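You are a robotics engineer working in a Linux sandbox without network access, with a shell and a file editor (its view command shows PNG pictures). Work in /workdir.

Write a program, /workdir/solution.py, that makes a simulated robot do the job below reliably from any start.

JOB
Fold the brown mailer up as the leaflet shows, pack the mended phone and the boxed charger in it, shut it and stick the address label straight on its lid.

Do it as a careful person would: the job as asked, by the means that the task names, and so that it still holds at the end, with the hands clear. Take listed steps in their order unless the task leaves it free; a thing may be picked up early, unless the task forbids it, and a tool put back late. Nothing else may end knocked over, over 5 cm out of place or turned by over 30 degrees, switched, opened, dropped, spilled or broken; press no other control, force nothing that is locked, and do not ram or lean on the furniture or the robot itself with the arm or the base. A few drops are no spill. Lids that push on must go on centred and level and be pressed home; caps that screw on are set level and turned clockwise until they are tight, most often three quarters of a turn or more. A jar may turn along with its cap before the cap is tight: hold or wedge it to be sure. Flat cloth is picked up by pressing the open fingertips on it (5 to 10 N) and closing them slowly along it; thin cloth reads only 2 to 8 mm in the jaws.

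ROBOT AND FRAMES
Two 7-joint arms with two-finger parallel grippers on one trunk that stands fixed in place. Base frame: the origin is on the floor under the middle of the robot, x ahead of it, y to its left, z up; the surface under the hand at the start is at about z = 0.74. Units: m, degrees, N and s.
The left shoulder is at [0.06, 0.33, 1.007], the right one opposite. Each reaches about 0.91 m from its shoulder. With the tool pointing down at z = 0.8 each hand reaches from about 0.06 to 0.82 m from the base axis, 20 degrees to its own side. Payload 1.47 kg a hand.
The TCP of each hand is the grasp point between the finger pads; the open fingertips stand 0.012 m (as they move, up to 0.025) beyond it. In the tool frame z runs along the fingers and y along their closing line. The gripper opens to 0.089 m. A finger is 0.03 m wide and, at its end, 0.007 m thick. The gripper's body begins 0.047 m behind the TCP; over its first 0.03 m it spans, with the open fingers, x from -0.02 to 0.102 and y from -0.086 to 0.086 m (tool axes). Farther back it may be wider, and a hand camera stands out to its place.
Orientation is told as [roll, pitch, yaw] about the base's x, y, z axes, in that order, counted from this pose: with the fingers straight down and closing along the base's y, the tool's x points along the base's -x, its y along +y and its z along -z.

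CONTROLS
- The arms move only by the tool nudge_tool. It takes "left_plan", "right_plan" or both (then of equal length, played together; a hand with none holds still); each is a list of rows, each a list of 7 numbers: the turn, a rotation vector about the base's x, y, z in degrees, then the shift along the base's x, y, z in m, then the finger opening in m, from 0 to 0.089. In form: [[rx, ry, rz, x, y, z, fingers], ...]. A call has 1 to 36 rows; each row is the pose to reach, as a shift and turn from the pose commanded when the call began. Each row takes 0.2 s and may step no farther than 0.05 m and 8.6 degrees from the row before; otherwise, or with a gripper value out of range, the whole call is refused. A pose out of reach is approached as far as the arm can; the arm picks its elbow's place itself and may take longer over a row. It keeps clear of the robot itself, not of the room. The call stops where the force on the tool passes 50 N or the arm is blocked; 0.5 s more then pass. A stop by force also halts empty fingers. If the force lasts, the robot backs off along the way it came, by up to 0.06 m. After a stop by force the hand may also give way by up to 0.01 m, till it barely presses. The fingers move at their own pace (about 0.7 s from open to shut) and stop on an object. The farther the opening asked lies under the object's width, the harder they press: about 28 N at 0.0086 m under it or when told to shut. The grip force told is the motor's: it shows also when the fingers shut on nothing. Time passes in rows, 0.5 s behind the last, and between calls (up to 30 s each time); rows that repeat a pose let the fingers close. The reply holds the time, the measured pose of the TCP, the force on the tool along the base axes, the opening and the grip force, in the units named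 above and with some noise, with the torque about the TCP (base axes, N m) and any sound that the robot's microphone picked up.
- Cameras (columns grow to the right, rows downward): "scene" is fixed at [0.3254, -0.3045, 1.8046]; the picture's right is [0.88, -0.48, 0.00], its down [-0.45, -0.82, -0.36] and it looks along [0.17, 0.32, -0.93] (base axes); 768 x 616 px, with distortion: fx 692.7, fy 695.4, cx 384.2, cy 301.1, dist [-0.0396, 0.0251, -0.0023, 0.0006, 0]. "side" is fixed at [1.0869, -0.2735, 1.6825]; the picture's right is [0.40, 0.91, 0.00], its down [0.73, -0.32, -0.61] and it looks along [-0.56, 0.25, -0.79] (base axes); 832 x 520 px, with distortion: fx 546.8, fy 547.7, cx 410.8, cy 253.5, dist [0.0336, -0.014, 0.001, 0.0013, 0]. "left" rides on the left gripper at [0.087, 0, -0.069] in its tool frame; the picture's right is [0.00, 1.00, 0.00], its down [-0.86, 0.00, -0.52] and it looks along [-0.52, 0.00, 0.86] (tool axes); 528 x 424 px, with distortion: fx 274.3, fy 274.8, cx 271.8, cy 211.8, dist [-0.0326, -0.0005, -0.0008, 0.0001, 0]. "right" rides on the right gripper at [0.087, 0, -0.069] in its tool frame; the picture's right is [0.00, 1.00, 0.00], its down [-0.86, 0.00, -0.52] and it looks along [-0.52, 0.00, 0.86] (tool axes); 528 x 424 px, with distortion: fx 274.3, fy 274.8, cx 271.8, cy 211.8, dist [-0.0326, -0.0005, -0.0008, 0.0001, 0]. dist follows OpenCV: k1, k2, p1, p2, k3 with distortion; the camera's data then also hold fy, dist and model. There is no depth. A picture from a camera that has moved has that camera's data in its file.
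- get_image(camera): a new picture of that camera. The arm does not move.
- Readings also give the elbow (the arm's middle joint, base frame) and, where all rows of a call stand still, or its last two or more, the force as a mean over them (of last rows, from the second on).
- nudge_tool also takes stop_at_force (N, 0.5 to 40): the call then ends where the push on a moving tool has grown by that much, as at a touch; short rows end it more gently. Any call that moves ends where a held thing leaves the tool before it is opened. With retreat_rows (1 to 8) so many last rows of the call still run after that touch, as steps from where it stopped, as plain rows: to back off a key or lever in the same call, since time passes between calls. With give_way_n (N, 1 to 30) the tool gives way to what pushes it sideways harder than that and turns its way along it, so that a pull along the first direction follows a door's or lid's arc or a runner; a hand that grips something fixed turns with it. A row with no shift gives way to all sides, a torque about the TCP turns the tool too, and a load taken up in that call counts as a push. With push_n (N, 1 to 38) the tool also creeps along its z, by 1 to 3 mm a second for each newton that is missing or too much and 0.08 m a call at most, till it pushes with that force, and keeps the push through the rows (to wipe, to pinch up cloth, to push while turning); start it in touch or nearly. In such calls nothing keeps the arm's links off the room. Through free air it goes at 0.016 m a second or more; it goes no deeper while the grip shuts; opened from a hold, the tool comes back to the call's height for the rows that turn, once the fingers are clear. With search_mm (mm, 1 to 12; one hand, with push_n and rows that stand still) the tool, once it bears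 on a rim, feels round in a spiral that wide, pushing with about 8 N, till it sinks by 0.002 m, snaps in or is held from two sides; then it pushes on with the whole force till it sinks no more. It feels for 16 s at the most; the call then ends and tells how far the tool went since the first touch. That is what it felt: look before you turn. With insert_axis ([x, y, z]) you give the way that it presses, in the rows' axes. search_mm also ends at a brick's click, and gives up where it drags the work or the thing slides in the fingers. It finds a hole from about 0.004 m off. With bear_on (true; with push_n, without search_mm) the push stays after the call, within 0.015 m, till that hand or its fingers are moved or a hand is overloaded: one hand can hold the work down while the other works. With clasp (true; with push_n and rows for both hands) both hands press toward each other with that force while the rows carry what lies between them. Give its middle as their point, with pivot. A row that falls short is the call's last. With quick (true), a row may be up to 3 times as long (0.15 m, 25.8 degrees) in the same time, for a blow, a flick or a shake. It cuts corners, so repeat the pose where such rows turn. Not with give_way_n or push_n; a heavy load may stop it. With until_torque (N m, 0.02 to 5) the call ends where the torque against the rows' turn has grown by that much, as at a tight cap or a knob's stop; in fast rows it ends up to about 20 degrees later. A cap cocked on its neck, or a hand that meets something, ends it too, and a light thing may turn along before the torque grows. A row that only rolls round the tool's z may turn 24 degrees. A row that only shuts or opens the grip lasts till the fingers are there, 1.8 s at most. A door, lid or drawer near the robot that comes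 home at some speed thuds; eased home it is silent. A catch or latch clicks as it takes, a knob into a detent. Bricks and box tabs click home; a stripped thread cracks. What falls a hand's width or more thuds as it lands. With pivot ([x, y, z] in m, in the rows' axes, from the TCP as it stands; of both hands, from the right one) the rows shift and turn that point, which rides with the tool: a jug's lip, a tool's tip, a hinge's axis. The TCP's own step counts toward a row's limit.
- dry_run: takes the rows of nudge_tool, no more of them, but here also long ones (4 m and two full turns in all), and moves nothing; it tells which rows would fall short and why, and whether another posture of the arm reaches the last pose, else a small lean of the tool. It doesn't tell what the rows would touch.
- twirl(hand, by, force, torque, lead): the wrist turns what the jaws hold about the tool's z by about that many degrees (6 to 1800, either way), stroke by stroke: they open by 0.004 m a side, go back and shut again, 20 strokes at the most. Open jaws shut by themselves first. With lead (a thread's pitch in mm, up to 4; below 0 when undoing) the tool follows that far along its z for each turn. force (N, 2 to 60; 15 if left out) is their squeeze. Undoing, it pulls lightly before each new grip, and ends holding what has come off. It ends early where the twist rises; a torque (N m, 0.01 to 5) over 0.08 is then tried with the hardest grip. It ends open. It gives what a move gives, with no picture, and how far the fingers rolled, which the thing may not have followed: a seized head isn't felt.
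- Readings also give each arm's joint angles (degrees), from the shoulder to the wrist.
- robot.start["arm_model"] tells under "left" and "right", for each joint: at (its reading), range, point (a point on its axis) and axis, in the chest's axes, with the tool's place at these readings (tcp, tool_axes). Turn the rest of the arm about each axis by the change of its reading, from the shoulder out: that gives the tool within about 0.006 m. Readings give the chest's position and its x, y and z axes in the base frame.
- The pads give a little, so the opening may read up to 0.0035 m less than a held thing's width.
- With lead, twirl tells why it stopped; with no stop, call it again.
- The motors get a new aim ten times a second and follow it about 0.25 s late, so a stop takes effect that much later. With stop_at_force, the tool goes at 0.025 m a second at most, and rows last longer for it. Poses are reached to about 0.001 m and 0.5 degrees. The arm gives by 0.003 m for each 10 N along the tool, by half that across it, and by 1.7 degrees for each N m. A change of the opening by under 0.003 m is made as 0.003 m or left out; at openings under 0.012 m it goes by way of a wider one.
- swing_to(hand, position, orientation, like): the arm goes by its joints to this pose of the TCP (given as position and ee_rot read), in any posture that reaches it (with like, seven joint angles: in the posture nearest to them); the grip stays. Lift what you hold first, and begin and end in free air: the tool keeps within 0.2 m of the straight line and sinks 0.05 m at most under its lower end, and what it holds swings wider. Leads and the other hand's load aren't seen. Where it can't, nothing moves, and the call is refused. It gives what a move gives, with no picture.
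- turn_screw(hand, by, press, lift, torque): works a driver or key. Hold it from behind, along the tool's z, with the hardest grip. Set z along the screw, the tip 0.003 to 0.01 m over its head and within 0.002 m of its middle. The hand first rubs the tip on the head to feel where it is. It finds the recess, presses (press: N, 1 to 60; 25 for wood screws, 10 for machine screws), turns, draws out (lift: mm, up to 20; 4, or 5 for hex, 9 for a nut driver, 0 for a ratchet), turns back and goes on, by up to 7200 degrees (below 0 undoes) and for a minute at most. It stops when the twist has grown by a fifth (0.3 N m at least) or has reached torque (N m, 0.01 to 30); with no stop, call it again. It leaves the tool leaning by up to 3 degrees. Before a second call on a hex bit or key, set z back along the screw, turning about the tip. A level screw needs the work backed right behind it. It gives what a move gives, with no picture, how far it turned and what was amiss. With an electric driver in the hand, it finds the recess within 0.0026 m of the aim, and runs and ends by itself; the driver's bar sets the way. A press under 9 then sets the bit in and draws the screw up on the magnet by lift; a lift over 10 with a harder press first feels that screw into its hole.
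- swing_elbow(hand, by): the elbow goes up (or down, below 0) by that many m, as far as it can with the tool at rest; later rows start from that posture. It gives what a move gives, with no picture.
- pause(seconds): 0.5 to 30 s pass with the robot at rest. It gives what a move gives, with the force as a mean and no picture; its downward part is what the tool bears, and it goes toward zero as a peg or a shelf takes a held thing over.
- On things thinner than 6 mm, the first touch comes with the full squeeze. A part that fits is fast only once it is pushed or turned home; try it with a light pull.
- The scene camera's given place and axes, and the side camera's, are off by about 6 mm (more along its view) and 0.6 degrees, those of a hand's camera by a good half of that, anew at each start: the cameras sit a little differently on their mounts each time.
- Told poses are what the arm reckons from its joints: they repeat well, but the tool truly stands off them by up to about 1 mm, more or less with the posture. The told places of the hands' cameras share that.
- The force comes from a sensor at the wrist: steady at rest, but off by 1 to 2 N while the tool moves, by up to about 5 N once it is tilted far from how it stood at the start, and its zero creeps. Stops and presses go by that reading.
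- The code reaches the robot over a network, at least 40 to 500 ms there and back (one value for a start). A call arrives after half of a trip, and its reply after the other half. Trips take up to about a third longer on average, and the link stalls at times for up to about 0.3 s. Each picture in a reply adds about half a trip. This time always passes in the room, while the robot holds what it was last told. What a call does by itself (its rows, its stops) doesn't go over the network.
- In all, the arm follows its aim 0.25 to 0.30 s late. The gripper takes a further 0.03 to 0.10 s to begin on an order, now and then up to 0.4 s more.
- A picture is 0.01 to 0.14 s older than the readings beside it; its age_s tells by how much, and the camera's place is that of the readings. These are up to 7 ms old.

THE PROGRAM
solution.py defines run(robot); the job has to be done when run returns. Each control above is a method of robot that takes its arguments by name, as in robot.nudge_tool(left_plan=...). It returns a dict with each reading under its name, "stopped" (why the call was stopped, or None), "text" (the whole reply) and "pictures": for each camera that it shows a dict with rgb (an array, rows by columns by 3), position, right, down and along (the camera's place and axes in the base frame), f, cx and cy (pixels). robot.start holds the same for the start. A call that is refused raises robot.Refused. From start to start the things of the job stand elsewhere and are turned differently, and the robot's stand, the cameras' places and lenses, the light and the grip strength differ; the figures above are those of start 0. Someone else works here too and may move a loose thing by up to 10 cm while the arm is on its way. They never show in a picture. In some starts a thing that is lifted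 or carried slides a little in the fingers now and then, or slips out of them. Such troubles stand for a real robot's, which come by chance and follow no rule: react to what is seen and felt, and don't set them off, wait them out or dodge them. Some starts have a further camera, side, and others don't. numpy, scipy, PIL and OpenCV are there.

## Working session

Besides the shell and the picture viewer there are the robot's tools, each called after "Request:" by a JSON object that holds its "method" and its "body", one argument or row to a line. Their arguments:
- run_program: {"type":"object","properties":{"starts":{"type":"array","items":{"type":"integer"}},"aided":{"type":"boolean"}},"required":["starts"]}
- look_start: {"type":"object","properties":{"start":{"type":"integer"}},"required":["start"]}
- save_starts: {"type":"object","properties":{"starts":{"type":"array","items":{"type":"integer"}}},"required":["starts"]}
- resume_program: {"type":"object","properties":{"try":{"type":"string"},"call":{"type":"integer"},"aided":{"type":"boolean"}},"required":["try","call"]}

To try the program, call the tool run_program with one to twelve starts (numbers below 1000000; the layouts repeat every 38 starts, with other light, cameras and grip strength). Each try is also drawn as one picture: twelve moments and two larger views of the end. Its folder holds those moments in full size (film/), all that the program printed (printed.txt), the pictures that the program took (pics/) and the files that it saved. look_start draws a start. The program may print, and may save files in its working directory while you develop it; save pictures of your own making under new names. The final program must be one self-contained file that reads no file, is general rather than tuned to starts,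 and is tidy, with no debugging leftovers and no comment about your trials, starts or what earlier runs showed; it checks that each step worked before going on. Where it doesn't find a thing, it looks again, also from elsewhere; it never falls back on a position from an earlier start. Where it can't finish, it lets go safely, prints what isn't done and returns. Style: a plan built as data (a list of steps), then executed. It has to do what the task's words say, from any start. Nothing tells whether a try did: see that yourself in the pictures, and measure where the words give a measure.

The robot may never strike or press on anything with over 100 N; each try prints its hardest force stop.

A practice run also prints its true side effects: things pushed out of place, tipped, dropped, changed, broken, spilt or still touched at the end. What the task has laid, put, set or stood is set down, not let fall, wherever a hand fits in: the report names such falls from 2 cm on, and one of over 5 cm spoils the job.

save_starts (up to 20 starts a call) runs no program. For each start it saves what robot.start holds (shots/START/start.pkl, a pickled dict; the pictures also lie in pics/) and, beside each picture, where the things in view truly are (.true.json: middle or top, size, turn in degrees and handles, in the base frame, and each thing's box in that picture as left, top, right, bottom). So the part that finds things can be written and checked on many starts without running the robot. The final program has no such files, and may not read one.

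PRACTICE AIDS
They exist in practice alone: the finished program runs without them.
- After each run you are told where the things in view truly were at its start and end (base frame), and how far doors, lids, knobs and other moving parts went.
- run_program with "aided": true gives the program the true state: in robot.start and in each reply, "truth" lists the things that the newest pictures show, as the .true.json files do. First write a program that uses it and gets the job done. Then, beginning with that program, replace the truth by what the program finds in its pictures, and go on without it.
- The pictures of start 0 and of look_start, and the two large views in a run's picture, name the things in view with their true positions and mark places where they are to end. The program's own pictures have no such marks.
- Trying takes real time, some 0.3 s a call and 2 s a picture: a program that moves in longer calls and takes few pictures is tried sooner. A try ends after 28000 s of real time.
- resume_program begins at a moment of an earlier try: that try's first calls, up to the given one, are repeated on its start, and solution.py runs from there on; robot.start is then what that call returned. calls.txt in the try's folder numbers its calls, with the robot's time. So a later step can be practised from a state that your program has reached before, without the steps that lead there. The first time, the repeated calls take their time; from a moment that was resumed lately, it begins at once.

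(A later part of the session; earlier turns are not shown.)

```bash
cd /workdir; cat src/a_base.py
```

```text
"""Fold a card mailer, pack a phone and a charger in it, shut it and stick a label on its lid.

The job is the list PLAN at the end of the file.  Lengths are in mm, angles in degrees, forces in N.
The mailer's own axes are u (from the front wall to the lid), v (to the left) and z (up from the table).
"""
import itertools
import re
from collections import namedtuple

import cv2
import numpy as np
from scipy import ndimage
from scipy.spatial.transform import Rotation

TABLE = 740.0
LEFT, RIGHT = 1, -1
SIDE = {LEFT: 'left', RIGHT: 'right'}
X, Y, Z = np.eye(3)
DOWN = np.diag([-1.0, 1.0, -1.0])


class Trouble(Exception):
    """A step cannot go on as planned."""


# ---------------------------------------------------------------- geometry
# A hand's pose is the vector [x, y, z of the fingertips, yaw, lean toward x, lean toward y, opening].

def cosd(angle):
    return np.cos(np.radians(angle))


def sind(angle):
    return np.sin(np.radians(angle))


def wrap(angle, period=360):
    return (angle + period / 2) % period - period / 2


def rot(axis, angle):
    return Rotation.from_rotvec(np.asarray(axis, float) * np.radians(angle)).as_matrix()


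def turn_between(start, end):
    return np.degrees(Rotation.from_matrix(end @ start.T).as_rotvec())


def finger_length(opening):
    """How far the fingertips stand beyond the TCP."""
    return np.interp(opening, [0, 4, 15, 30, 50, 70, 89], [24.1, 24.5, 25.2, 24.8, 22.9, 18.7, 12.3])


def attitude(pose):
    return rot([-pose[5], pose[4], 0], 1) @ rot(Z, pose[3]) @ DOWN


def tcp(pose):
    axes = attitude(pose)
    return pose[:3] - axes[:, 2] * finger_length(pose[6]), axes


def pose_like(pose, tip, axes):
    """The pose with this tip and these tool axes, and with the opening and nearly the yaw of the given one."""
    back = -axes[:, 2]
    lean = back[:2] / max(np.hypot(*back[:2]), 1e-9) * np.degrees(np.arccos(np.clip(back[2], -1, 1)))
    spin = rot([-lean[1], lean[0], 0], -1) @ axes @ DOWN
    yaw = pose[3] + wrap(np.degrees(np.arctan2(spin[1, 0], spin[0, 0])) - pose[3])
    return np.array([*tip, yaw, *lean, pose[6]])


def shifted(pose, by):
    return np.r_[pose[:3] + by, pose[3:]]


def raised(pose, by):
    return shifted(pose, by * Z)


def at_height(pose, z):
    return raised(pose, TABLE + z - pose[2])


def opened(pose, opening):
    """Another opening with the fingertips kept in place."""
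    return np.r_[pose[:6], opening]


def gripped(pose, opening):
    """Another opening with the wrist kept in place, for fingers that stop on a thing."""
    growth = finger_length(opening) - finger_length(pose[6])
    return opened(shifted(pose, attitude(pose)[:, 2] * growth), opening)


def resting(pose, z):
    """The pose at the height where its lowest fingertip corner is at z."""
    corners = np.array([(x, y * (pose[6] / 2 + 6.5), 0) for x in (-15, 15) for y in (-1, 1)])
    return at_height(pose, z - (corners @ attitude(pose).T)[:, 2].min())


def arc(centre, radius, angles, sign=1, gap=0):
    """Points beside a panel that swings up about a crease; at angle 0 the panel lies along sign."""
    return [(centre[0] + sign * (radius * cosd(a) + gap * sind(a)), centre[1] + radius * sind(a) - gap * cosd(a))
            for a in angles]


class Frame:
    """Axes that lie on the table."""

    def __init__(self, x, y, yaw):
        self.x, self.y, self.yaw = x, y, yaw
        self.origin, self.axes = np.array([x, y, TABLE]), rot(Z, yaw)

    def place(self, points):
        return self.origin + np.asarray(points, float) @ self.axes.T

    def local(self, points):
        return (np.asarray(points, float) - self.origin) @ self.axes

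    def toward(self, other, share):
        return Frame(*(self.origin + share * (other.origin - self.origin))[:2], self.yaw + share * (other.yaw - self.yaw))

    def distance(self, other):
        """How far a point 130 mm from the middle lies off, at about the most."""
        return max(np.linalg.norm(other.origin - self.origin), 2.3 * abs(wrap(other.yaw - self.yaw)))

    def carrying(self, pose, goal):
        """Where a hand's pose goes when it rides with these axes to the goal."""
        return pose_like(pose, goal.place(self.local(pose[:3])), goal.axes @ self.axes.T @ attitude(pose))

    def pose(self, hand, at, yaw=180, lean=(0, 0), opening=0, point=(0, 0, 0)):
        """The pose that puts a point of the fingertips at a place; given for the left, mirrored for the right hand."""
        mirror = np.array([1, hand, 1])
        lean = self.axes[:2, :2] @ (mirror[:2] * lean)
        pose = np.array([0, 0, 0, 180 + hand * (yaw - 180) + self.yaw, *lean, opening], float)
        return shifted(pose, self.place(mirror * at) - attitude(pose) @ (mirror * point))


ROOM = Frame(0, 0, 0)


# ---------------------------------------------------------------- arms

class Arms:
    """Moves both hands through poses and keeps the newest readings."""

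    def __init__(self, robot):
        self.robot, self.now, self.clicks = robot, robot.start, 0
        self.pose, self.aim = {}, {}
        for hand in SIDE:
            opening = min(self.opening(hand), 89)
            self.pose[hand] = np.array([0, 0, 0, 180, 0, 0, opening if opening > 4 else 0], float)
            self.sync(hand)

    def measured(self, hand):
        turn = Rotation.from_euler('xyz', self.now[SIDE[hand] + '_ee_rot'], degrees=True)
        return 1000 * np.array(self.now[SIDE[hand] + '_position']), turn.as_matrix() @ DOWN

    def opening(self, hand):
        return 1000 * self.now[SIDE[hand] + '_opening']

    def force(self, hand):
        return np.array(self.now[SIDE[hand] + '_ft_force'])

    def joints(self, hand):
        return np.array(self.now[SIDE[hand] + '_joint angles'], float)

    def sync(self, hand):
        """Take the measured pose as the commanded one."""
        place, axes = self.aim[hand] = self.measured(hand)
        self.pose[hand] = pose_like(self.pose[hand], place + axes[:, 2] * finger_length(self.pose[hand][6]), axes)

    def rows(self, ways, step, turn):
        """Cut the ways of one or both hands into rows of at most this step and turn."""
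        rows, last = [], {hand: self.pose[hand] for hand in ways}
        for i in range(max(map(len, ways.values()))):
            goal = {hand: way[min(i, len(way) - 1)] for hand, way in ways.items()}
            need = max(max(np.linalg.norm(tcp(goal[h])[0] - tcp(last[h])[0]) / step,
                           np.linalg.norm(goal[h][3:6] - last[h][3:6]) / turn) for h in ways)
            count = max(1, int(np.ceil(need - 1e-6)))
            rows += [{h: last[h] + (goal[h] - last[h]) * k / count for h in ways} for k in range(1, count + 1)]
            last = goal
        return rows

    def plan_row(self, hand, pose):
        place, axes = tcp(pose)
        return [*turn_between(self.aim[hand][1], axes).tolist(), *((place - self.aim[hand][0]) / 1000).tolist(),
                float(np.clip(pose[6], 0, 89)) / 1000]

    def move(self, ways, step=40, turn=7.5, dwell=0, loaded=False, **options):
        """Go through the poses {hand: [pose, ...]}.  Tells whether the end was reached without an asked-for stop."""
        rows = self.rows(ways, step, turn)
        rows += rows[-1:] * dwell
        setbacks = 0
        while rows:
            far = [any(np.linalg.norm(turn_between(self.aim[h][1], attitude(row[h]))) > 170 for h in ways)
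                   for row in rows[:36]]
            part = rows[:far.index(True)] if any(far) else rows[:36]
            plans = {SIDE[h] + '_plan': [self.plan_row(h, row[h]) for row in part] for h in ways}
            self.now = self.robot.nudge_tool(**plans, **options)
            self.clicks += 'heard: click' in self.now['text']
            short = re.search(r'out of reach.*', self.now['text'])
            why = self.now['stopped'] or (short and short.group())
            for hand in ways:
                self.pose[hand], self.aim[hand] = part[-1][hand], tcp(part[-1][hand])
                if why or 'push_n' in options:
                    self.sync(hand)
            if not why:
                rows = rows[len(part):]
                continue
            if 'as was asked' in why:
                return False
            setbacks += 1
            if setbacks > 6 or not ('out of reach' in why or 'left the tool' in why and not loaded):
                raise Trouble(why)
            rest = rows[int(re.search(r'row (\d+)', why).group(1)) - ('left the tool' in why):]
            rows = self.rows({h: [row[h] for row in rest] for h in ways}, step, turn) if rest else []
        return True

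    def go(self, hand, *way, **options):
        return self.move({hand: way}, **options)

    def settle(self, hand, *way, **options):
        """Move, come to rest and count from the measured pose."""
        self.go(hand, *way, dwell=1, **options)
        self.sync(hand)

    def bear(self, hand, force):
        """Press straight down and keep pressing."""
        self.go(hand, self.pose[hand], dwell=6, push_n=force, bear_on=True, insert_axis=[0, 0, -1])

    def press(self, hand, pose, force):
        self.settle(hand, raised(pose, 20), raised(pose, 4))
        self.bear(hand, force)

    def lift(self, hand, by=25):
        self.settle(hand, raised(self.pose[hand], by), step=15)

    def chain(self, hand, joints):
        """The TCP, the tool's axes, and each joint's axis and place at these joint angles."""
        model = self.robot.start['arm_model'][SIDE[hand]]
        turn, shift, axes, points = np.eye(3), 1000 * np.array(self.robot.start['chest position']), [], []
        for axis, point, zero, angle in zip(np.array(model['axis']), 1000 * np.array(model['point']), model['at'], joints):
            axes.append(turn @ axis)
            points.append(turn @ point + shift)
            own = rot(axis / np.linalg.norm(axis), angle - zero)
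            turn, shift = turn @ own, shift + turn @ (point - own @ point)
        return (turn @ model['tcp'] * 1000 + shift, turn @ np.array(model['tool_axes']).T,
                np.array(axes), np.array(points))

    def solve(self, hand, pose, joints):
        """Joint angles near the given ones that reach the pose with the third joint kept, and the miss."""
        place, axes = tcp(pose)
        joints, free = np.array(joints, float), [0, 1, 3, 4, 5, 6]
        for _ in range(60):
            at, tool, hinges, points = self.chain(hand, joints)
            miss = np.r_[place - at, 200 * np.radians(turn_between(tool, axes))]
            if np.abs(miss).max() < 1:
                break
            slope = np.vstack([np.cross(hinges, at - points).T, 200 * hinges.T])[:, free]
            change = slope.T @ np.linalg.solve(slope @ slope.T + 100 * np.eye(6), miss)
            joints[free] += np.degrees(change) * min(1, 0.4 / np.abs(change).max())
            joints[[4, 6]] = wrap(joints[[4, 6]])
            joints[[3, 5]] = np.clip(joints[[3, 5]], (20, 2 if joints[5] > 0 else -95), 178)
        return joints, np.abs(miss).max()

    def posture(self, hand, pose):
        """The elbow-up posture for a pose with the least twisted forearm."""
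        found = [self.solve(hand, pose, [20, 10, 0, 130, twist, 50, 0]) for twist in (0, 90, -90)]
        return min(found, key=lambda f: (round(f[1] / 10), abs(f[0][4])))[0]

    def swing(self, hand, pose, posture=None):
        """Go by the joints, through free air, with the opening as it is."""
        pose = opened(pose, self.pose[hand][6])
        place, axes = tcp(pose)
        posture = self.posture(hand, pose) if posture is None else posture
        self.now = self.robot.swing_to(
            hand=SIDE[hand], position=(place / 1000).tolist(), like=posture.tolist(),
            orientation=Rotation.from_matrix(axes @ DOWN).as_euler('xyz', degrees=True).tolist())
        self.pose[hand], self.aim[hand] = pose, (place, axes)
        if self.now['stopped']:
            self.sync(hand)
            raise Trouble(self.now['stopped'])

    def travel(self, hand, pose):
        """Go through free air: straight where the hand hardly turns, else by the joints."""
        if np.linalg.norm(pose[3:6] - self.pose[hand][3:6]) < 25:
            self.go(hand, pose)
        else:
            self.swing(hand, pose)

    def safe_postures(self, hand, way):
        """The postures for the first pose from which the whole way is reached clear of limits, table and side wall."""
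        found = []
        for twist, bend in ((0, -50), (90, 50), (-90, 50), (170, 50), (-170, 50)):
            chain = [[20, 10, 0, 130, twist, bend, 0]]
            for pose in way:
                joints, miss = self.solve(hand, pose, chain[-1])
                points = self.chain(hand, joints)[3]
                if (miss > 1 or joints[3] > 168 or abs(joints[4]) > 168 or abs(joints[6]) > 160
                        or not 12 < abs(joints[5]) < (120 if joints[5] > 0 else 88)
                        or len(chain) > 1 and np.abs(joints - chain[-1]).max() > 60
                        or points[3:6, 1].max() > 420 or points[5, 2] < TABLE + 90):
                    break
                chain.append(joints)
            else:
                found.append(chain[1])
        return found
```

```bash
cd /workdir; cat src/b_sight.py; cat src/c_steps.py
```

```text
def outline_points(corners, spacing):
    corners = np.array(corners, float)
    return np.concatenate([np.linspace(a, b, max(1, round(np.linalg.norm(b - a) / spacing)), endpoint=False)
                           for a, b in zip(corners, np.roll(corners, -1, axis=0))])
HALF=[(-112.5,113),(-100,137),(-52,137),(-52,223),(52,223),(52,137),(112,137),(157,135),(188,135),(212,80),(267,77)]
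BLANK_OUTLINE=HALF+[(u,-v) for u,v in HALF[::-1]]
Thing=namedtuple('Thing','size')
THINGS={'phone':Thing((128,58,16)),'charger':Thing((70,36,20)),'label':Thing((46,89,0))}
RIGHT_SHOULDER=np.array([60,-330])
# ---------------------------------------------------------------- the state of the work

class Job:
    """What is known of the work, and which hand holds the mailer how."""

    def __init__(self, robot):
        self.robot, self.arms = robot, Arms(robot)
        self.sight = Sight(robot, self.arms)
        self.holding = None

    @property
    def box(self):
        return self.sight.box

    def see(self, folds=None):
        """Look at the mailer; folds are the angles that its creases are expected to have taken."""
        self.sight.track(folds or {})
        return self.box

    def hold(self, grip=None, hand=None):
        """Have the mailer held with this grip of this hand alone, or not at all."""
        if self.holding == (grip, hand):
            return
        if self.holding:
            old_grip, old_hand = self.holding
            self.holding = None
            old_grip.release(self, old_hand)
        if grip:
            grip.take(self, hand)
            self.holding = grip, hand

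    def clear(self):
        """Let go of everything, and draw both hands back along their fingers and then up."""
        arms, self.holding = self.arms, None
        for hand in SIDE:
            arms.sync(hand)
            pose = gripped(arms.pose[hand], min(89, arms.opening(hand) + 14))
            if pose[2] < TABLE + 190:
                back = shifted(pose, -60 * attitude(pose)[:, 2])
                arms.go(hand, pose, dwell=2)
                arms.settle(hand, back, at_height(back, max(190, back[2] - TABLE)), step=15)


def park(job, hand):
    box = job.box
    job.arms.swing(hand, ROOM.pose(hand, (max(box.x - 30, 350), min(hand * box.y + 230, 250), 200)))


def sided(hand, part):
    return f'{SIDE[hand]} {part}'


# ---------------------------------------------------------------- room on the table
# A zone is (points of its outline in the mailer's axes, the height from which it is taken up).

def zone(u0, u1, v0, v1, z):
    return outline_points([(u0, v0), (u1, v0), (u1, v1), (u0, v1)], 12), z


FLAT_BLANK = [(outline_points(BLANK_OUTLINE, 12), 0)]
OPEN_TRAY = [zone(-52, 52, -224, 224, 0), zone(-60, 140, -140, 140, 30)]
SIDE_WORK = {hand: OPEN_TRAY + [zone(-100, 137, 93 * hand, 330 * hand, 24)] for hand in SIDE}
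BOX_WORK = [zone(-70, 60, -100, 100, 0), zone(-70, 170, -120, 120, 40), zone(20, 125, 93, 190, 36)]


def crowding(job, frame, zones, wanted=12):
    """By how much the zones lack the wanted room from the other things when the mailer lies at this frame."""
    lack = 0
    for points, height in zones:
        points = frame.place(np.c_[points, np.zeros(len(points))])
        for place, half, top in job.sight.obstacles():
            if top > height:
                beyond = np.abs(place.local(points)[:, :2]) - half
                gaps = np.linalg.norm(np.maximum(beyond, 0), axis=1) + np.minimum(beyond.max(axis=1), 0)
                lack += max(0, wanted - gaps.min()) * (1 if height == 0 or top > 40 else 0.03)
    return lack


def roomy_place(job, zones, xs, y_range, liked):
    """The square-on place for the mailer nearest to the liked one that leaves room for the zones."""
    places = [Frame(x, y, 0) for x in xs for y in np.arange(y_range[0], y_range[1] + 1, 5)]
    return min(places, key=lambda p: crowding(job, p, zones) + 0.02 * np.hypot(p.x - liked[0], p.y - liked[1]))


def roomy_way(job, start, goal):
    """Frames from the start to the goal, by a detour where the flat blank would brush something."""
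    def way(forward, sideways, turned):
        via = Frame(start.x + forward * (goal.x - start.x), (start.y + goal.y) / 2 + sideways,
                    start.yaw + turned * (goal.yaw - start.yaw))
        return [a.toward(b, t) for a, b in ((start, via), (via, goal)) for t in (0.25, 0.5, 0.75, 1)]

    def cost(frames):
        length = sum(a.distance(b) for a, b in zip([start] + frames, frames))
        return sum(crowding(job, frame, FLAT_BLANK, 6) for frame in frames) + 0.1 * length

    return min(itertools.starmap(way, itertools.product((0.5, 0, 1), (0, -25, 25, -50, 50), (0.5, 0.15, 0.85))), key=cost)


def side_place(job, hand):
    """Where the tray lies, overhanging the table's edge, while this hand works on its side."""
    edge = job.sight.edge
    easy = np.interp(edge, (280, 480), (-40, 50))
    liked = hand * min(hand * job.box.y, easy)
    return roomy_place(job, SIDE_WORK[hand], [edge + 28], sorted((hand * (easy + 30), -hand * 170)), (edge, liked))


# ---------------------------------------------------------------- ways to hold the mailer

Grip = namedtuple('Grip', 'take release')


def take_base(job, hand):
    """Press the open fingers on the floor of the tray."""
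    job.arms.swing(hand, job.box.pose(hand, (-10, 200, 200), 20))
    box = job.see()
    u, v = (16, 50) if hand == RIGHT else (0, 36)
    job.arms.go(hand, box.pose(hand, (-12, v, 120), 5, opening=44), box.pose(hand, (-8, v, 75), 5, opening=44))
    job.arms.press(hand, resting(box.pose(hand, (u, v, 3), 5, opening=44), 3), 20)
    job.see()


def release_base(job, hand):
    box = job.box
    job.arms.lift(hand)
    job.arms.go(hand, box.pose(hand, (-10, 40, 75), 5, opening=44), box.pose(hand, (-15, 50, 120), 5, opening=44),
                box.pose(hand, (-15, 200, 180), 20))


def take_ears(job, hand):
    """Press down on both ears of one side and draw them together, which stands the long walls upright."""
    arms = job.arms
    arms.swing(hand, job.box.pose(hand, (-10, 200, 200), 270))
    box = job.see()

    def at(u, v, z, opening):
        return box.pose(hand, (u, v, z), 270, opening=opening)

    arms.settle(hand, at(-25, 100, 150, 58), at(-10, 97, 85, 58), at(0, 96, 70, 58))
    arms.go(hand, at(-3, 97, 52, 58), step=5, dwell=1)
    arms.go(hand, at(-3, 97, 46, 46), at(-4, 96, 41, 34), step=2, dwell=2)
    arms.go(hand, at(-4, 95, 36, 22), at(-5, 92, 33, 16), at(-5, 92, 33, 16), at(-5, 82, 30, 16), step=2, dwell=2)
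    arms.sync(hand)
    arms.bear(hand, 26)
    job.see({'front wall': 90, 'back wall': 86, sided(hand, 'front ear'): 92, sided(hand, 'back ear'): 90})


def release_ears(job, hand):
    box, arms = job.box, job.arms
    arms.sync(hand)
    arms.go(hand, raised(arms.pose[hand], 30), box.pose(hand, (-10, 90, 100), 270, opening=16),
            box.pose(hand, (-25, 110, 160), 270), box.pose(hand, (-20, 200, 200), 270), step=25)


def take_side_wall(job, hand):
    """Pinch a finished double wall from above."""
    arms = job.arms
    arms.travel(hand, job.box.pose(hand, (-10, 170, 170), 180, opening=40))
    box = job.see()
    arms.go(hand, *[box.pose(hand, (0, 90, z), 180, opening=40) for z in (130, 38)], dwell=1)
    arms.go(hand, box.pose(hand, (0, 90, 38)), dwell=3)
    arms.go(hand, box.pose(hand, (0, 90, 32)), step=3, dwell=1)
    if not 6 < arms.opening(hand) < 14:
        raise Trouble('the side wall is not between the fingers')
    job.see()


def release_side_wall(job, hand):
    arms, box = job.arms, job.box
    arms.go(hand, raised(arms.pose[hand], 5))
    arms.go(hand, opened(arms.pose[hand], 36), dwell=2)
    arms.go(hand, box.pose(hand, (-4, 90, 130), opening=36), box.pose(hand, (-20, 170, 170), 200, opening=36))


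def take_front_wall(job, hand):
    """Pinch the front wall from above."""
    arms = job.arms
    arms.travel(hand, job.box.pose(hand, (-45, 170, 170), 270, opening=30))
    box = job.see()
    arms.go(hand, *[box.pose(hand, at, 270, opening=30) for at in ((-56, 130, 130), (-52, 55, 100), (-52, 55, 38))], dwell=1)
    arms.go(hand, box.pose(hand, (-52, 55, 38), 270), dwell=3)
    arms.go(hand, box.pose(hand, (-52, 55, 32), 270), step=3, dwell=1)
    if not 1.2 < arms.opening(hand) < 6:
        raise Trouble('the front wall is not between the fingers')
    job.see()


def release_front_wall(job, hand):
    arms = job.arms
    arms.go(hand, raised(arms.pose[hand], 5))
    arms.go(hand, opened(arms.pose[hand], 24), dwell=2)
    arms.go(hand, raised(arms.pose[hand], 60), job.box.pose(hand, (-50, 150, 150), 270, opening=24))


BASE = Grip(take_base, release_base)
EARS = Grip(take_ears, release_ears)
SIDE_WALL = Grip(take_side_wall, release_side_wall)
FRONT_WALL = Grip(take_front_wall, release_front_wall)


# ---------------------------------------------------------------- moving the mailer

def drag_blank(job):
    """Drag the flat blank with two fingertips until its front wall overhangs the table's edge."""
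    arms, edge = job.arms, job.sight.edge
    liked = min(side_place(job, LEFT).y, np.interp(edge, (380, 480), (-20, -110)))
    goal = roomy_place(job, FLAT_BLANK, [edge + 80], (-170, np.interp(edge, (280, 380), (-10, 40))), (edge, liked))
    for hand in SIDE:
        arms.travel(hand, ROOM.pose(hand, (job.box.x, 150 + hand * job.box.y, 190), opening=0))
    hover = None
    for _ in range(9):
        start = job.see()
        if abs(start.x - goal.x) < 3 and abs(start.y - goal.y) < 10 and abs(start.yaw) < 1.3:
            return
        across = Frame(*start.place((25, 0, 0))[:2], start.yaw / 2)
        touch = {hand: across.pose(hand, (0, 100, 7)) for hand in SIDE}
        if hover is None or hover.distance(start) > 15:
            hover = start
            arms.move({h: [at_height(arms.pose[h], 110), at_height(touch[h], 110), at_height(touch[h], 45)] for h in SIDE}, dwell=1)
            continue
        arms.move({h: [raised(touch[h], 20), touch[h]] for h in SIDE}, dwell=1)
        arms.move({h: [touch[h]] for h in SIDE}, dwell=4, push_n=6)
        way = [start.toward(frame, 1.1) for frame in roomy_way(job, start, goal)]
        arms.move({h: [start.carrying(arms.pose[h], frame) for frame in way] for h in SIDE}, step=6, turn=3, dwell=1, push_n=6)
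        arms.move({h: [raised(arms.pose[h], 42)] for h in SIDE}, dwell=1)
        for hand in SIDE:
            arms.sync(hand)
        hover = job.sight.box = goal
    raise Trouble('the blank does not follow the fingers')


def slide_tray(job, goal):
    """Slide the tray with the hand that presses on its floor."""
    def there():
        return abs(job.box.x - goal.x) < 2.5 and abs(job.box.y - goal.y) < 12 and abs(job.box.yaw - goal.yaw) < 1.2

    arms, hand = job.arms, job.holding[1]
    if there():
        return
    arms.sync(hand)
    arms.go(hand, arms.pose[hand], dwell=5, push_n=9)
    for _ in range(5):
        start = job.box
        aim = start.toward(goal, min(1.1, 70 / start.distance(goal)))
        arms.go(hand, start.carrying(arms.pose[hand], aim), step=4, turn=1, dwell=2, push_n=9)
        job.sight.box = start.toward(aim, 0.9)
        job.see()
        if there():
            break
    arms.bear(hand, 14)
    job.see()
    if abs(job.box.x - goal.x) > 6 or abs(job.box.yaw - goal.yaw) > 4:
        raise Trouble('the tray does not follow the fingers')


def carry_box(job):
    """Set the box back from the edge by its front wall, to where there is room to finish it."""
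    arms, edge = job.arms, job.sight.edge
    xs = np.arange(max(edge + 65, 450), 561, 10)
    goal = roomy_place(job, BOX_WORK, xs, (-130, 60), (500, -25))
    job.hold(FRONT_WALL, RIGHT)
    start = job.box
    end = start.carrying(arms.pose[RIGHT], goal)
    arms.go(RIGHT, raised(arms.pose[RIGHT], 4), raised(start.carrying(arms.pose[RIGHT], Frame(start.x + 15, goal.y, 0)), 4),
            raised(end, 4), step=12, dwell=1, loaded=True)
    arms.go(RIGHT, end, dwell=1)
    job.sight.box = goal
    if job.see().distance(goal) > 15:
        raise Trouble('the box is not where it was carried to')


# ---------------------------------------------------------------- folding

def scoop(box, hand, u, v, z, yaw=175, outward=0):
    """Shut fingers that slope up toward the robot, to get under card that overhangs the table's edge."""
    return box.pose(hand, (u, v, z), yaw, (-45, outward), point=(15, 0, 0))


def crease_back_wall(job):
    """Hold the back wall down and lift the floor; with the floor laid down again the back wall stays aslant."""
    arms = job.arms
    drag_blank(job)
    box = job.box
    arms.move({h: [at_height(arms.pose[h], 70), box.pose(h, (20, 135, 130))] for h in SIDE})
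    arms.swing(LEFT, scoop(box, LEFT, -70, 42, 110))
    hold = resting(box.pose(RIGHT, (92, 50, 3), 180, (10, 0), 50), 3)
    arms.move({RIGHT: [raised(hold, 100), raised(hold, 20)],
               LEFT: [scoop(box, LEFT, -110, 42, 60), scoop(box, LEFT, -125, 42, 30)]})
    arms.press(RIGHT, hold, 20)
    box = job.see()

    def under(points):
        return [scoop(box, LEFT, u, 42, z) for u, z in points]

    arms.settle(LEFT, *under([(-125, -17)]))
    arms.go(LEFT, *under([(-99, -17)]), dwell=1)
    arms.go(LEFT, *under(arc((51.5, 1.5), 148, range(0, 96, 5), -1, 1.5)), step=15, dwell=1)
    arms.go(LEFT, *under(arc((51.5, 1.5), 148, range(90, 29, -6), -1, 1.5) + [(-125, 70)]), step=20)
    arms.lift(RIGHT, 30)
    down = [(92, 150)] + arc((51.5, 1.5), 85, range(60, 4, -5), -1, -8)
    arms.move({RIGHT: [box.pose(RIGHT, (u, 50, z)) for u, z in down], LEFT: [arms.pose[LEFT], *under([(-125, 30)])]},
              step=20, dwell=1)
    arms.lift(RIGHT, 40)
    arms.move({RIGHT: [at_height(arms.pose[RIGHT], 150), box.pose(RIGHT, (40, 170, 190))],
               LEFT: [at_height(arms.pose[LEFT], 110), *under([(-70, 115)])]})


def stand_back_wall(job):
    """Bend the back wall far over the floor, so that it springs back to upright."""
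    arms, box = job.arms, job.box
    arms.swing(RIGHT, box.pose(RIGHT, (150, 104, 200), 270))
    arms.swing(LEFT, box.pose(LEFT, (-50, 20, 130), -85, (-55, 0)))
    hold = resting(box.pose(LEFT, (-30, -20, 3), -85, (-55, 0)), 3)
    arms.go(LEFT, raised(hold, 40))
    arms.press(LEFT, hold, 22)
    box = job.see()

    def at(u, v, z):
        return box.pose(RIGHT, (u, v, z), 270)

    def on_wing(angle):
        return at(65.5 + 151 * cosd(angle), 104, 151 * sind(angle) - np.interp(angle, (50, 90), (32, 17)))

    def on_back(angle, radius=134, v=104):
        return at(59.5 + radius * cosd(angle), v, radius * sind(angle) + 2)

    arms.settle(RIGHT, at(194, 104, 140), at(200, 104, 55))
    arms.go(RIGHT, *map(on_wing, range(37, 90, 4)), *map(on_back, range(93, 130, 4)),
            on_back(128, 100, 60), on_back(130, 54, 25), step=15, dwell=1)
    arms.go(RIGHT, at(25, 25, 43), at(15, 25, 30), step=12, dwell=1)
    arms.go(RIGHT, at(10, 25, 30), step=1, dwell=6, push_n=28)
    arms.go(RIGHT, at(18, 25, 38), at(35, 25, 50), at(70, 25, 55), at(150, 25, 55), at(150, 104, 130), step=20)
< truncated lines 341-451 >
...   job.note('second push')
    # The inner finger leads the tab over the slot while the open hand's knuckle presses on the ridge.
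    arms.go(hand, inside(37, 77, 0, 30, 180, 22), inside(37, 77, 0, 55, 185, 20), inside(34, 77), inside(22, 78, -3),
            inside(18, 87, -7), inside(15, 94, -8), step=7, turn=4, dwell=2)
    clicks = arms.clicks
    for depth in (-2, -8, -13, -17):
        arms.go(hand, inside(depth, 95, -8), step=3, dwell=1)
        job.note('lock')
        if arms.clicks > clicks or arms.force(hand)[2] > 41:
            break
    arms.go(hand, inside(4, 88, -4), inside(20, 78), step=6)
    arms.settle(hand, inside(40, 76), inside(90, 76), inside(160, 120), box.pose(hand, (-20, 180, 180), 200, opening=89), step=25)


def fold_wing(job, hand):
    """Sweep one wing of the lid forward and pinch it flat on the lid; it springs back to square."""
    arms = job.arms
    job.hold(FRONT_WALL, -hand)
    arms.travel(hand, job.box.pose(hand, (-45, 170, 170), 270, opening=30))
    box, lid = job.box, 55

    def at(u, v, z, opening=0, point=(0, 0, 0)):
        return box.pose(hand, (u, v, z), 270, (0, 52), opening, point)

    def sweeping(angle, radius=36, behind=9):
        u = lid - radius * sind(angle) + 2 * cosd(angle) + 6.5 * (angle < 90)
        opening = max(lid + behind - u, 0)
        return at(u, 82 + radius * cosd(angle) + 2 * sind(angle), 124, opening, (-15, -opening / 2, 0))

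    arms.go(hand, at(20, 175, 175), at(lid + 20, 170, 150), at(lid + 20, 118, 124, point=(-15, 0, 0)), dwell=1)
    arms.go(hand, *map(sweeping, range(0, 121, 20)), step=10, dwell=1)
    arms.go(hand, sweeping(135, 34, 6), sweeping(150, 33, 4), at(lid - 1.5, 52, 124, point=(-15, 0, 0)), step=8, dwell=4)
    arms.go(hand, sweeping(150, 33, 5), sweeping(130, 34), sweeping(105, 40), sweeping(80, 45), at(25, 150, 160, 50), step=14)
    arms.go(hand, box.pose(hand, (0, 170, 200), 270, (0, 20), 40))


def on_lid(lid, radius, gap=0):
    """The (u, z) of a point of the lid at this angle (0: upright, 90: shut), or this far off its outer face."""
    return np.array([52 - radius * sind(lid) + gap * cosd(lid), 62.5 + radius * cosd(lid) + gap * sind(lid)])


def fold_tuck(job):
    """Pinch the tuck flap and bend it, while the lid is swung back out of the way of the packing."""
    arms = job.arms
    job.hold(FRONT_WALL, LEFT)
    box = job.box

    def at(lid, tuck, opening=0):
        u, z = on_lid(lid, 100) + (1.2, 0) + 18 * np.array([-sind(lid + tuck), cosd(lid + tuck)])
        return box.pose(RIGHT, (u, 45, z), 270, (-lid - tuck, 0), opening)

    def between(start, end, count):
        return [at(*angles) for angles in np.linspace(start, end, count + 1)[1:]]

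    arms.travel(RIGHT, box.pose(RIGHT, (20, 170, 250), 270, (0, 20), 40))
    arms.go(RIGHT, raised(at(-2, 0, 40), 60), at(-2, 0, 40), dwell=1)
    arms.go(RIGHT, at(-2, 0), dwell=4)
    if not 1.2 < arms.opening(RIGHT) < 6:
        raise Trouble('the tuck flap is not between the fingers')
    arms.go(RIGHT, *between((-2, 0), (-50, 50), 5), *between((-50, 50), (-95, 112), 5), step=12, dwell=1)
    arms.go(RIGHT, *between((-95, 112), (-50, 60), 4), step=15)
    arms.go(RIGHT, at(-50, 60, 30), dwell=2)
    arms.go(RIGHT, shifted(arms.pose[RIGHT], (-10, 0, 60)), box.pose(RIGHT, (20, 200, 220), 270, opening=30))


# ---------------------------------------------------------------- packing

def grasp_for(place):
    """The right hand's yaw for closing across a thing, and the lean along the thing that brings a far one in reach."""
    yaw = (place.yaw - 70) % 180 + 70
    outward = np.array([place.x, place.y]) - RIGHT_SHOULDER
    lack = np.degrees(max(0, np.linalg.norm(outward) - 690) / 270)
    share = outward @ (cosd(yaw), sind(yaw)) / np.linalg.norm(outward)
    return yaw, -np.clip(lack * share / max(share ** 2, 0.1), -18, 18)


def set_down(arms, hand, lowest, opening):
    """Lower what the hand holds until it is borne, and open the fingers."""
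    arms.go(hand, at_height(arms.pose[hand], lowest), step=4, loaded=True, stop_at_force=3)
    arms.go(hand, raised(arms.pose[hand], 1))
    arms.go(hand, gripped(arms.pose[hand], opening), dwell=2)


def pack(job, name, floor):
    """Take a thing from where it lies and lay it in the middle of the box, on what is this high."""
    arms, sight, size = job.arms, job.sight, THINGS[name].size
    job.hold()
    arms.go(LEFT, job.box.pose(LEFT, (-20, 230, 170), 270, opening=89))
    place, foot = sight.find(name)
    for _ in range(5):
        width = min(size[:2])
        yaw, lean = grasp_for(place)

        def above(z, opening):
            return np.array([place.x, place.y, TABLE + z, yaw, lean * cosd(yaw), lean * sind(yaw), opening])

        seen = place
        arms.go(RIGHT, at_height(arms.pose[RIGHT], max(120, arms.pose[RIGHT][2] - TABLE)), above(120, width + 26), above(55, width + 26), dwell=1)
        place, foot = sight.find(name)
        if np.hypot(place.x - seen.x, place.y - seen.y) < 10:
            break
    yaw, lean = grasp_for(place)
    bite = 5 + 15 * sind(abs(lean))
    arms.go(RIGHT, above(45, width + 22), above(foot + bite, width + 22), step=15, dwell=1)
    arms.go(RIGHT, gripped(above(foot + bite, width), width - 12), dwell=3)
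    if abs(arms.opening(RIGHT) - width) > 5:
        raise Trouble(f'the {name} is not between the fingers')
    box = job.box
    turn = 90 if yaw < 180 else 270

    def in_box(u, v, z, opening=width - 12):
        frame = Frame(*box.place((u, v, 0))[:2], box.yaw + turn)
        return gripped(frame.pose(LEFT, (0, 0, z + bite), 0, (lean, 0), width), opening)

    arms.go(RIGHT, at_height(arms.pose[RIGHT], 40 + bite), step=15, loaded=True)
    arms.go(RIGHT, in_box(-25, -190, 40), in_box(-25, -180, 90), in_box(-25, 0, 90), in_box(0, 0, 75), step=25, loaded=True, dwell=1)
    box = job.see()
    if abs(arms.opening(RIGHT) - width) > 5:
        raise Trouble(f'the {name} has slipped out')
    arms.go(RIGHT, in_box(0, 0, 75), in_box(0, 0, floor + 14), step=15, loaded=True)
    set_down(arms, RIGHT, floor + bite - 5, width + 8)
    arms.go(RIGHT, raised(arms.pose[RIGHT], 20), in_box(-10, 0, 115, width + 8), in_box(-25, -200, 150, width + 8), step=25)


# ---------------------------------------------------------------- shutting

def shut_lid(job):
    """Fork lid and tuck flap, fold the flap under, lead it in behind the front wall and press the lid home."""
    arms = job.arms
    job.hold()
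    arms.travel(RIGHT, job.box.pose(RIGHT, (-25, 200, 170), 270, opening=44))
    box = job.see()

    def fork(lid, tuck, lean=0, opening=None):
        """The front finger lies on the tuck flap, the rear one on the lid or at this opening from the front one."""
        flap = lid + tuck
        normal, across = np.array([cosd(flap), sind(flap)]), np.array([cosd(lean), -sind(lean)])
        clear = 1.5 + max(0, 6.5 * across @ normal, 12.5 * across @ normal - 9 * sind(flap + lean))
        front = on_lid(lid, 100) + 37 * np.array([-sind(flap), cosd(flap)]) + clear * normal
        if opening is None:
            outer = np.array([cosd(lid), sind(lid)])
            opening = (on_lid(lid, 0, 1.5) - front) @ outer / (across @ outer)
        u, z = front + across * opening / 2
        return box.pose(RIGHT, (u, -25, z), 270, (lean, np.interp(lid, (-40, -3), (25, 0))), opening)

    def leading(front, lid, radius=56):
        rear = on_lid(lid, radius, 1.5)
        gap, (u, z) = rear - front, (rear + front) / 2
        return box.pose(RIGHT, (u, -25, z), 270, (-np.degrees(np.arctan2(gap[1], gap[0])), 0), np.hypot(*gap))

    def backstop(u, v, z):
        return box.pose(LEFT, (u, v, z), 180, (0, 50), point=(-15, 0, 0))

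    start = fork(-49, 56, 0, 44)
    arms.move({RIGHT: [box.pose(RIGHT, (110, 190, 200), 270, (0, 25), 44), box.pose(RIGHT, (175, 150, 170), 270, (0, 25), 44),
                       shifted(start, 15 * box.axes[:, 0]), start],
               LEFT: [box.pose(LEFT, (0, 200, 170), 200, (0, 20)), backstop(70, 180, 135)]})
    arms.go(RIGHT, *[fork(lid, tuck, 0, 44) for lid, tuck in ((-40, 57), (-30, 61), (-15, 70), (-5, 82), (-2, 100), (0, 118))],
            step=14, dwell=1)
    arms.go(RIGHT, fork(10, 118, 0, 44))
    arms.go(LEFT, backstop(70, 117, 85), backstop(64, 40, 28), backstop(54, 40, 28), dwell=1)
    arms.go(RIGHT, fork(12, 118, 0, 41), fork(15, 120), fork(22, 120), fork(30, 120), step=10, dwell=1)
    arms.go(RIGHT, fork(40, 120, -2), fork(46, 120, -7), fork(52, 119, -11), step=8, dwell=1)
    arms.go(RIGHT, fork(57, 118, -15), leading((-40, 74), 66), leading((-43, 70), 75), step=5, turn=4, dwell=1)
    arms.go(RIGHT, leading((-54, 69), 82), leading((-68, 66), 88, 60), step=5, turn=4, dwell=1)
    pressed = raised(arms.pose[RIGHT], -12)
    arms.go(RIGHT, pressed, pressed, raised(pressed, 14), step=3)
    arms.move({RIGHT: [raised(pressed, 40), box.pose(RIGHT, (0, 170, 170), 270, opening=70)],
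               LEFT: [backstop(66, 40, 28), backstop(70, 170, 135)]}, step=20, dwell=1)


# ---------------------------------------------------------------- labelling

def pinching(frame, slant, u, z, opening=0):
    """The left hand at the near edge of a label that lies in this frame; a slanting hand takes a corner."""
    v = 20 if slant == 0 else -np.sign(slant) * (42 - 15 * cosd(slant))
    edge = Frame(*frame.place((-14 - max(0, 15 * sind(abs(slant)) - 6), v, 0))[:2], frame.yaw + slant)
    return edge.pose(LEFT, (u + 14, 0, z), 270, (-50, 0), opening, (0, -opening / 2, 0))


def stick_label(job):
    """Peel the label off its feeder, lay it on the middle of the lid and rub it down."""
    arms = job.arms
    job.hold()
    arms.go(LEFT, job.box.pose(LEFT, (20, 200, 190), 180, opening=0))
    label, _ = job.sight.find('label')
    box = job.box
    for slant in (0, 10, -10, 20, -20, 30, 40, 50):
        picks = arms.safe_postures(LEFT, [pinching(label, slant, *at) for at in ((-45, 125), (-50, 62), (-14, 62))])
        lays = arms.safe_postures(LEFT, [pinching(box, slant, *at) for at in ((-10, 130), (-11, 69), (-60, 95))])
        if picks and lays:
            break
    else:
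        raise Trouble('the label cannot be reached')
    pick, lay = min(itertools.product(picks, lays), key=lambda pair: np.abs(pair[0] - pair[1]).max())
    job.note(f'slant {slant} {pick.round()} {lay.round()}')
    arms.swing(LEFT, pinching(label, slant, -45, 125), pick)
    arms.go(LEFT, pinching(label, slant, -50, 62, 30), pinching(label, slant, -14, 62, 30), step=15, dwell=1)
    arms.go(LEFT, pinching(label, slant, -14, 72, 24), pinching(label, slant, -14, 80, 14), step=4, dwell=1)
    arms.go(LEFT, pinching(label, slant, -14, 80), dwell=4)
    arms.go(LEFT, pinching(label, slant, -22, 92), pinching(label, slant, -45, 125), step=5, dwell=1)
    arms.swing(LEFT, pinching(box, slant, -10, 130), lay)

    def rubbing(u, v, z):
        return box.pose(RIGHT, (u, v, z), 180, (0, 45), point=(0, -6.5, 0))

    arms.go(RIGHT, rubbing(40, 150, 130))
    box = job.see()
    arms.go(LEFT, pinching(box, slant, -4, 92), step=10, dwell=1)
    job.note('near')
    arms.go(LEFT, *[pinching(box, slant, u, z) for u, z in ((-4, 86), (-8, 78), (-11.5, 69))], step=3, dwell=1)
    arms.go(RIGHT, rubbing(15, 25, 85), rubbing(15, 25, 68), dwell=1)
    arms.go(RIGHT, rubbing(15, 25, 54), step=3, dwell=1)
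    arms.go(LEFT, pinching(box, slant, -11.5, 69, 20), dwell=2)
    arms.go(LEFT, pinching(box, slant, -30, 70, 20), step=4)
    arms.go(LEFT, pinching(box, slant, -60, 95, 20), pinching(box, slant, -40, 150, 20), step=15)
    arms.go(RIGHT, rubbing(15, 25, 75), step=10)
    arms.go(RIGHT, rubbing(40, 150, 130))
    park(job, LEFT)
    arms.go(RIGHT, rubbing(10, -36, 80))
    for v in (-36, -18, 0, 18, 36):
        for u in (10, -10):
            arms.go(RIGHT, rubbing(u, v, 70), rubbing(u, v, 64), rubbing(u, v, 58), rubbing(u, v, 58), rubbing(u, v, 70), step=6)
    arms.go(RIGHT, rubbing(15, 25, 90), rubbing(30, 140, 130), dwell=1)


# ---------------------------------------------------------------- the plan

def survey(job):
    """Look at the flat blank from several sides, which also trues up the cameras, and find the other things."""
    arms = job.arms
    for hand in SIDE:
        arms.swing(hand, ROOM.pose(hand, (430, 230, 230)))
    job.sight.survey(arms)


# folds: {crease: (the angle expected after the step, the least that counts as done)}
Step = namedtuple('Step', 'name action arguments folds tries', defaults=((), {}, 3))


def side_steps(hand):
    return [
        Step(f'fold the {SIDE[hand]} front ear in', fold_ear, (hand, -1), {sided(hand, 'front ear'): (85, 70)}),
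        Step(f'fold the {SIDE[hand]} back ear in', fold_ear, (hand, 1), {sided(hand, 'back ear'): (78, 68)}),
        Step(f'raise the {SIDE[hand]} side', raise_side, (hand,), {sided(hand, 'outer wall'): (38, 25)}),
    ]


def double_wall(hand):
    return {sided(hand, 'outer wall'): (90, 83), sided(hand, 'wall top'): (94, 80), sided(hand, 'inner wall'): (86, 75)}


PLAN = [
    Step('find the things', survey),
    Step('crease the back wall', crease_back_wall, (), {'back wall': (35, 24)}),
    Step('stand the back wall up', stand_back_wall, (), {'back wall': (76, 65)}),
    Step('stand the front wall up', stand_front_wall, (), {'front wall': (76, 62)}),
    *side_steps(LEFT),
    *side_steps(RIGHT),
    Step('roll the right wall down and lock it', roll_side, (RIGHT, EARS), double_wall(RIGHT)),
    Step('roll the left wall down and lock it', roll_side, (LEFT, SIDE_WALL), double_wall(LEFT)),
    Step('set the box back from the edge', carry_box),
    Step('fold the left wing', fold_wing, (LEFT,), {'left lid wing': (93, 84)}),
    Step('fold the right wing', fold_wing, (RIGHT,), {'right lid wing': (93, 84)}),
    Step('fold the tuck flap', fold_tuck, (), {'tuck flap': (56, 40), 'lid': (-49, -70)}),
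    Step('pack the phone', pack, ('phone', 3)),
    Step('pack the charger', pack, ('charger', 19)),
    Step('shut the lid', shut_lid, (), {'lid': (91, 85), 'tuck flap': (88, 75)}),
    Step('stick the label on', stick_label),
]


def attempt(job, step):
    """Do a step once and check it.  Returns what is amiss, or None."""
    try:
        step.action(job, *step.arguments)
        job.see({name: expected for name, (expected, _) in step.folds.items()})
    except (Trouble, job.robot.Refused) as trouble:
        job.clear()
        return str(trouble)
    short = [name for name, (_, least) in step.folds.items() if job.sight.folds[name] < least]
    return 'not folded far enough: ' + ', '.join(short) if short else None


def run(robot):
    job = Job(robot)
    for index, step in enumerate(PLAN):
        for _ in range(step.tries):
            amiss = attempt(job, step)
            print(f'{step.name}: {amiss or "done"}')
            if not amiss:
                break
        else:
            job.clear()
            print('Not done:', '; '.join(rest.name for rest in PLAN[index:]))
            return
```

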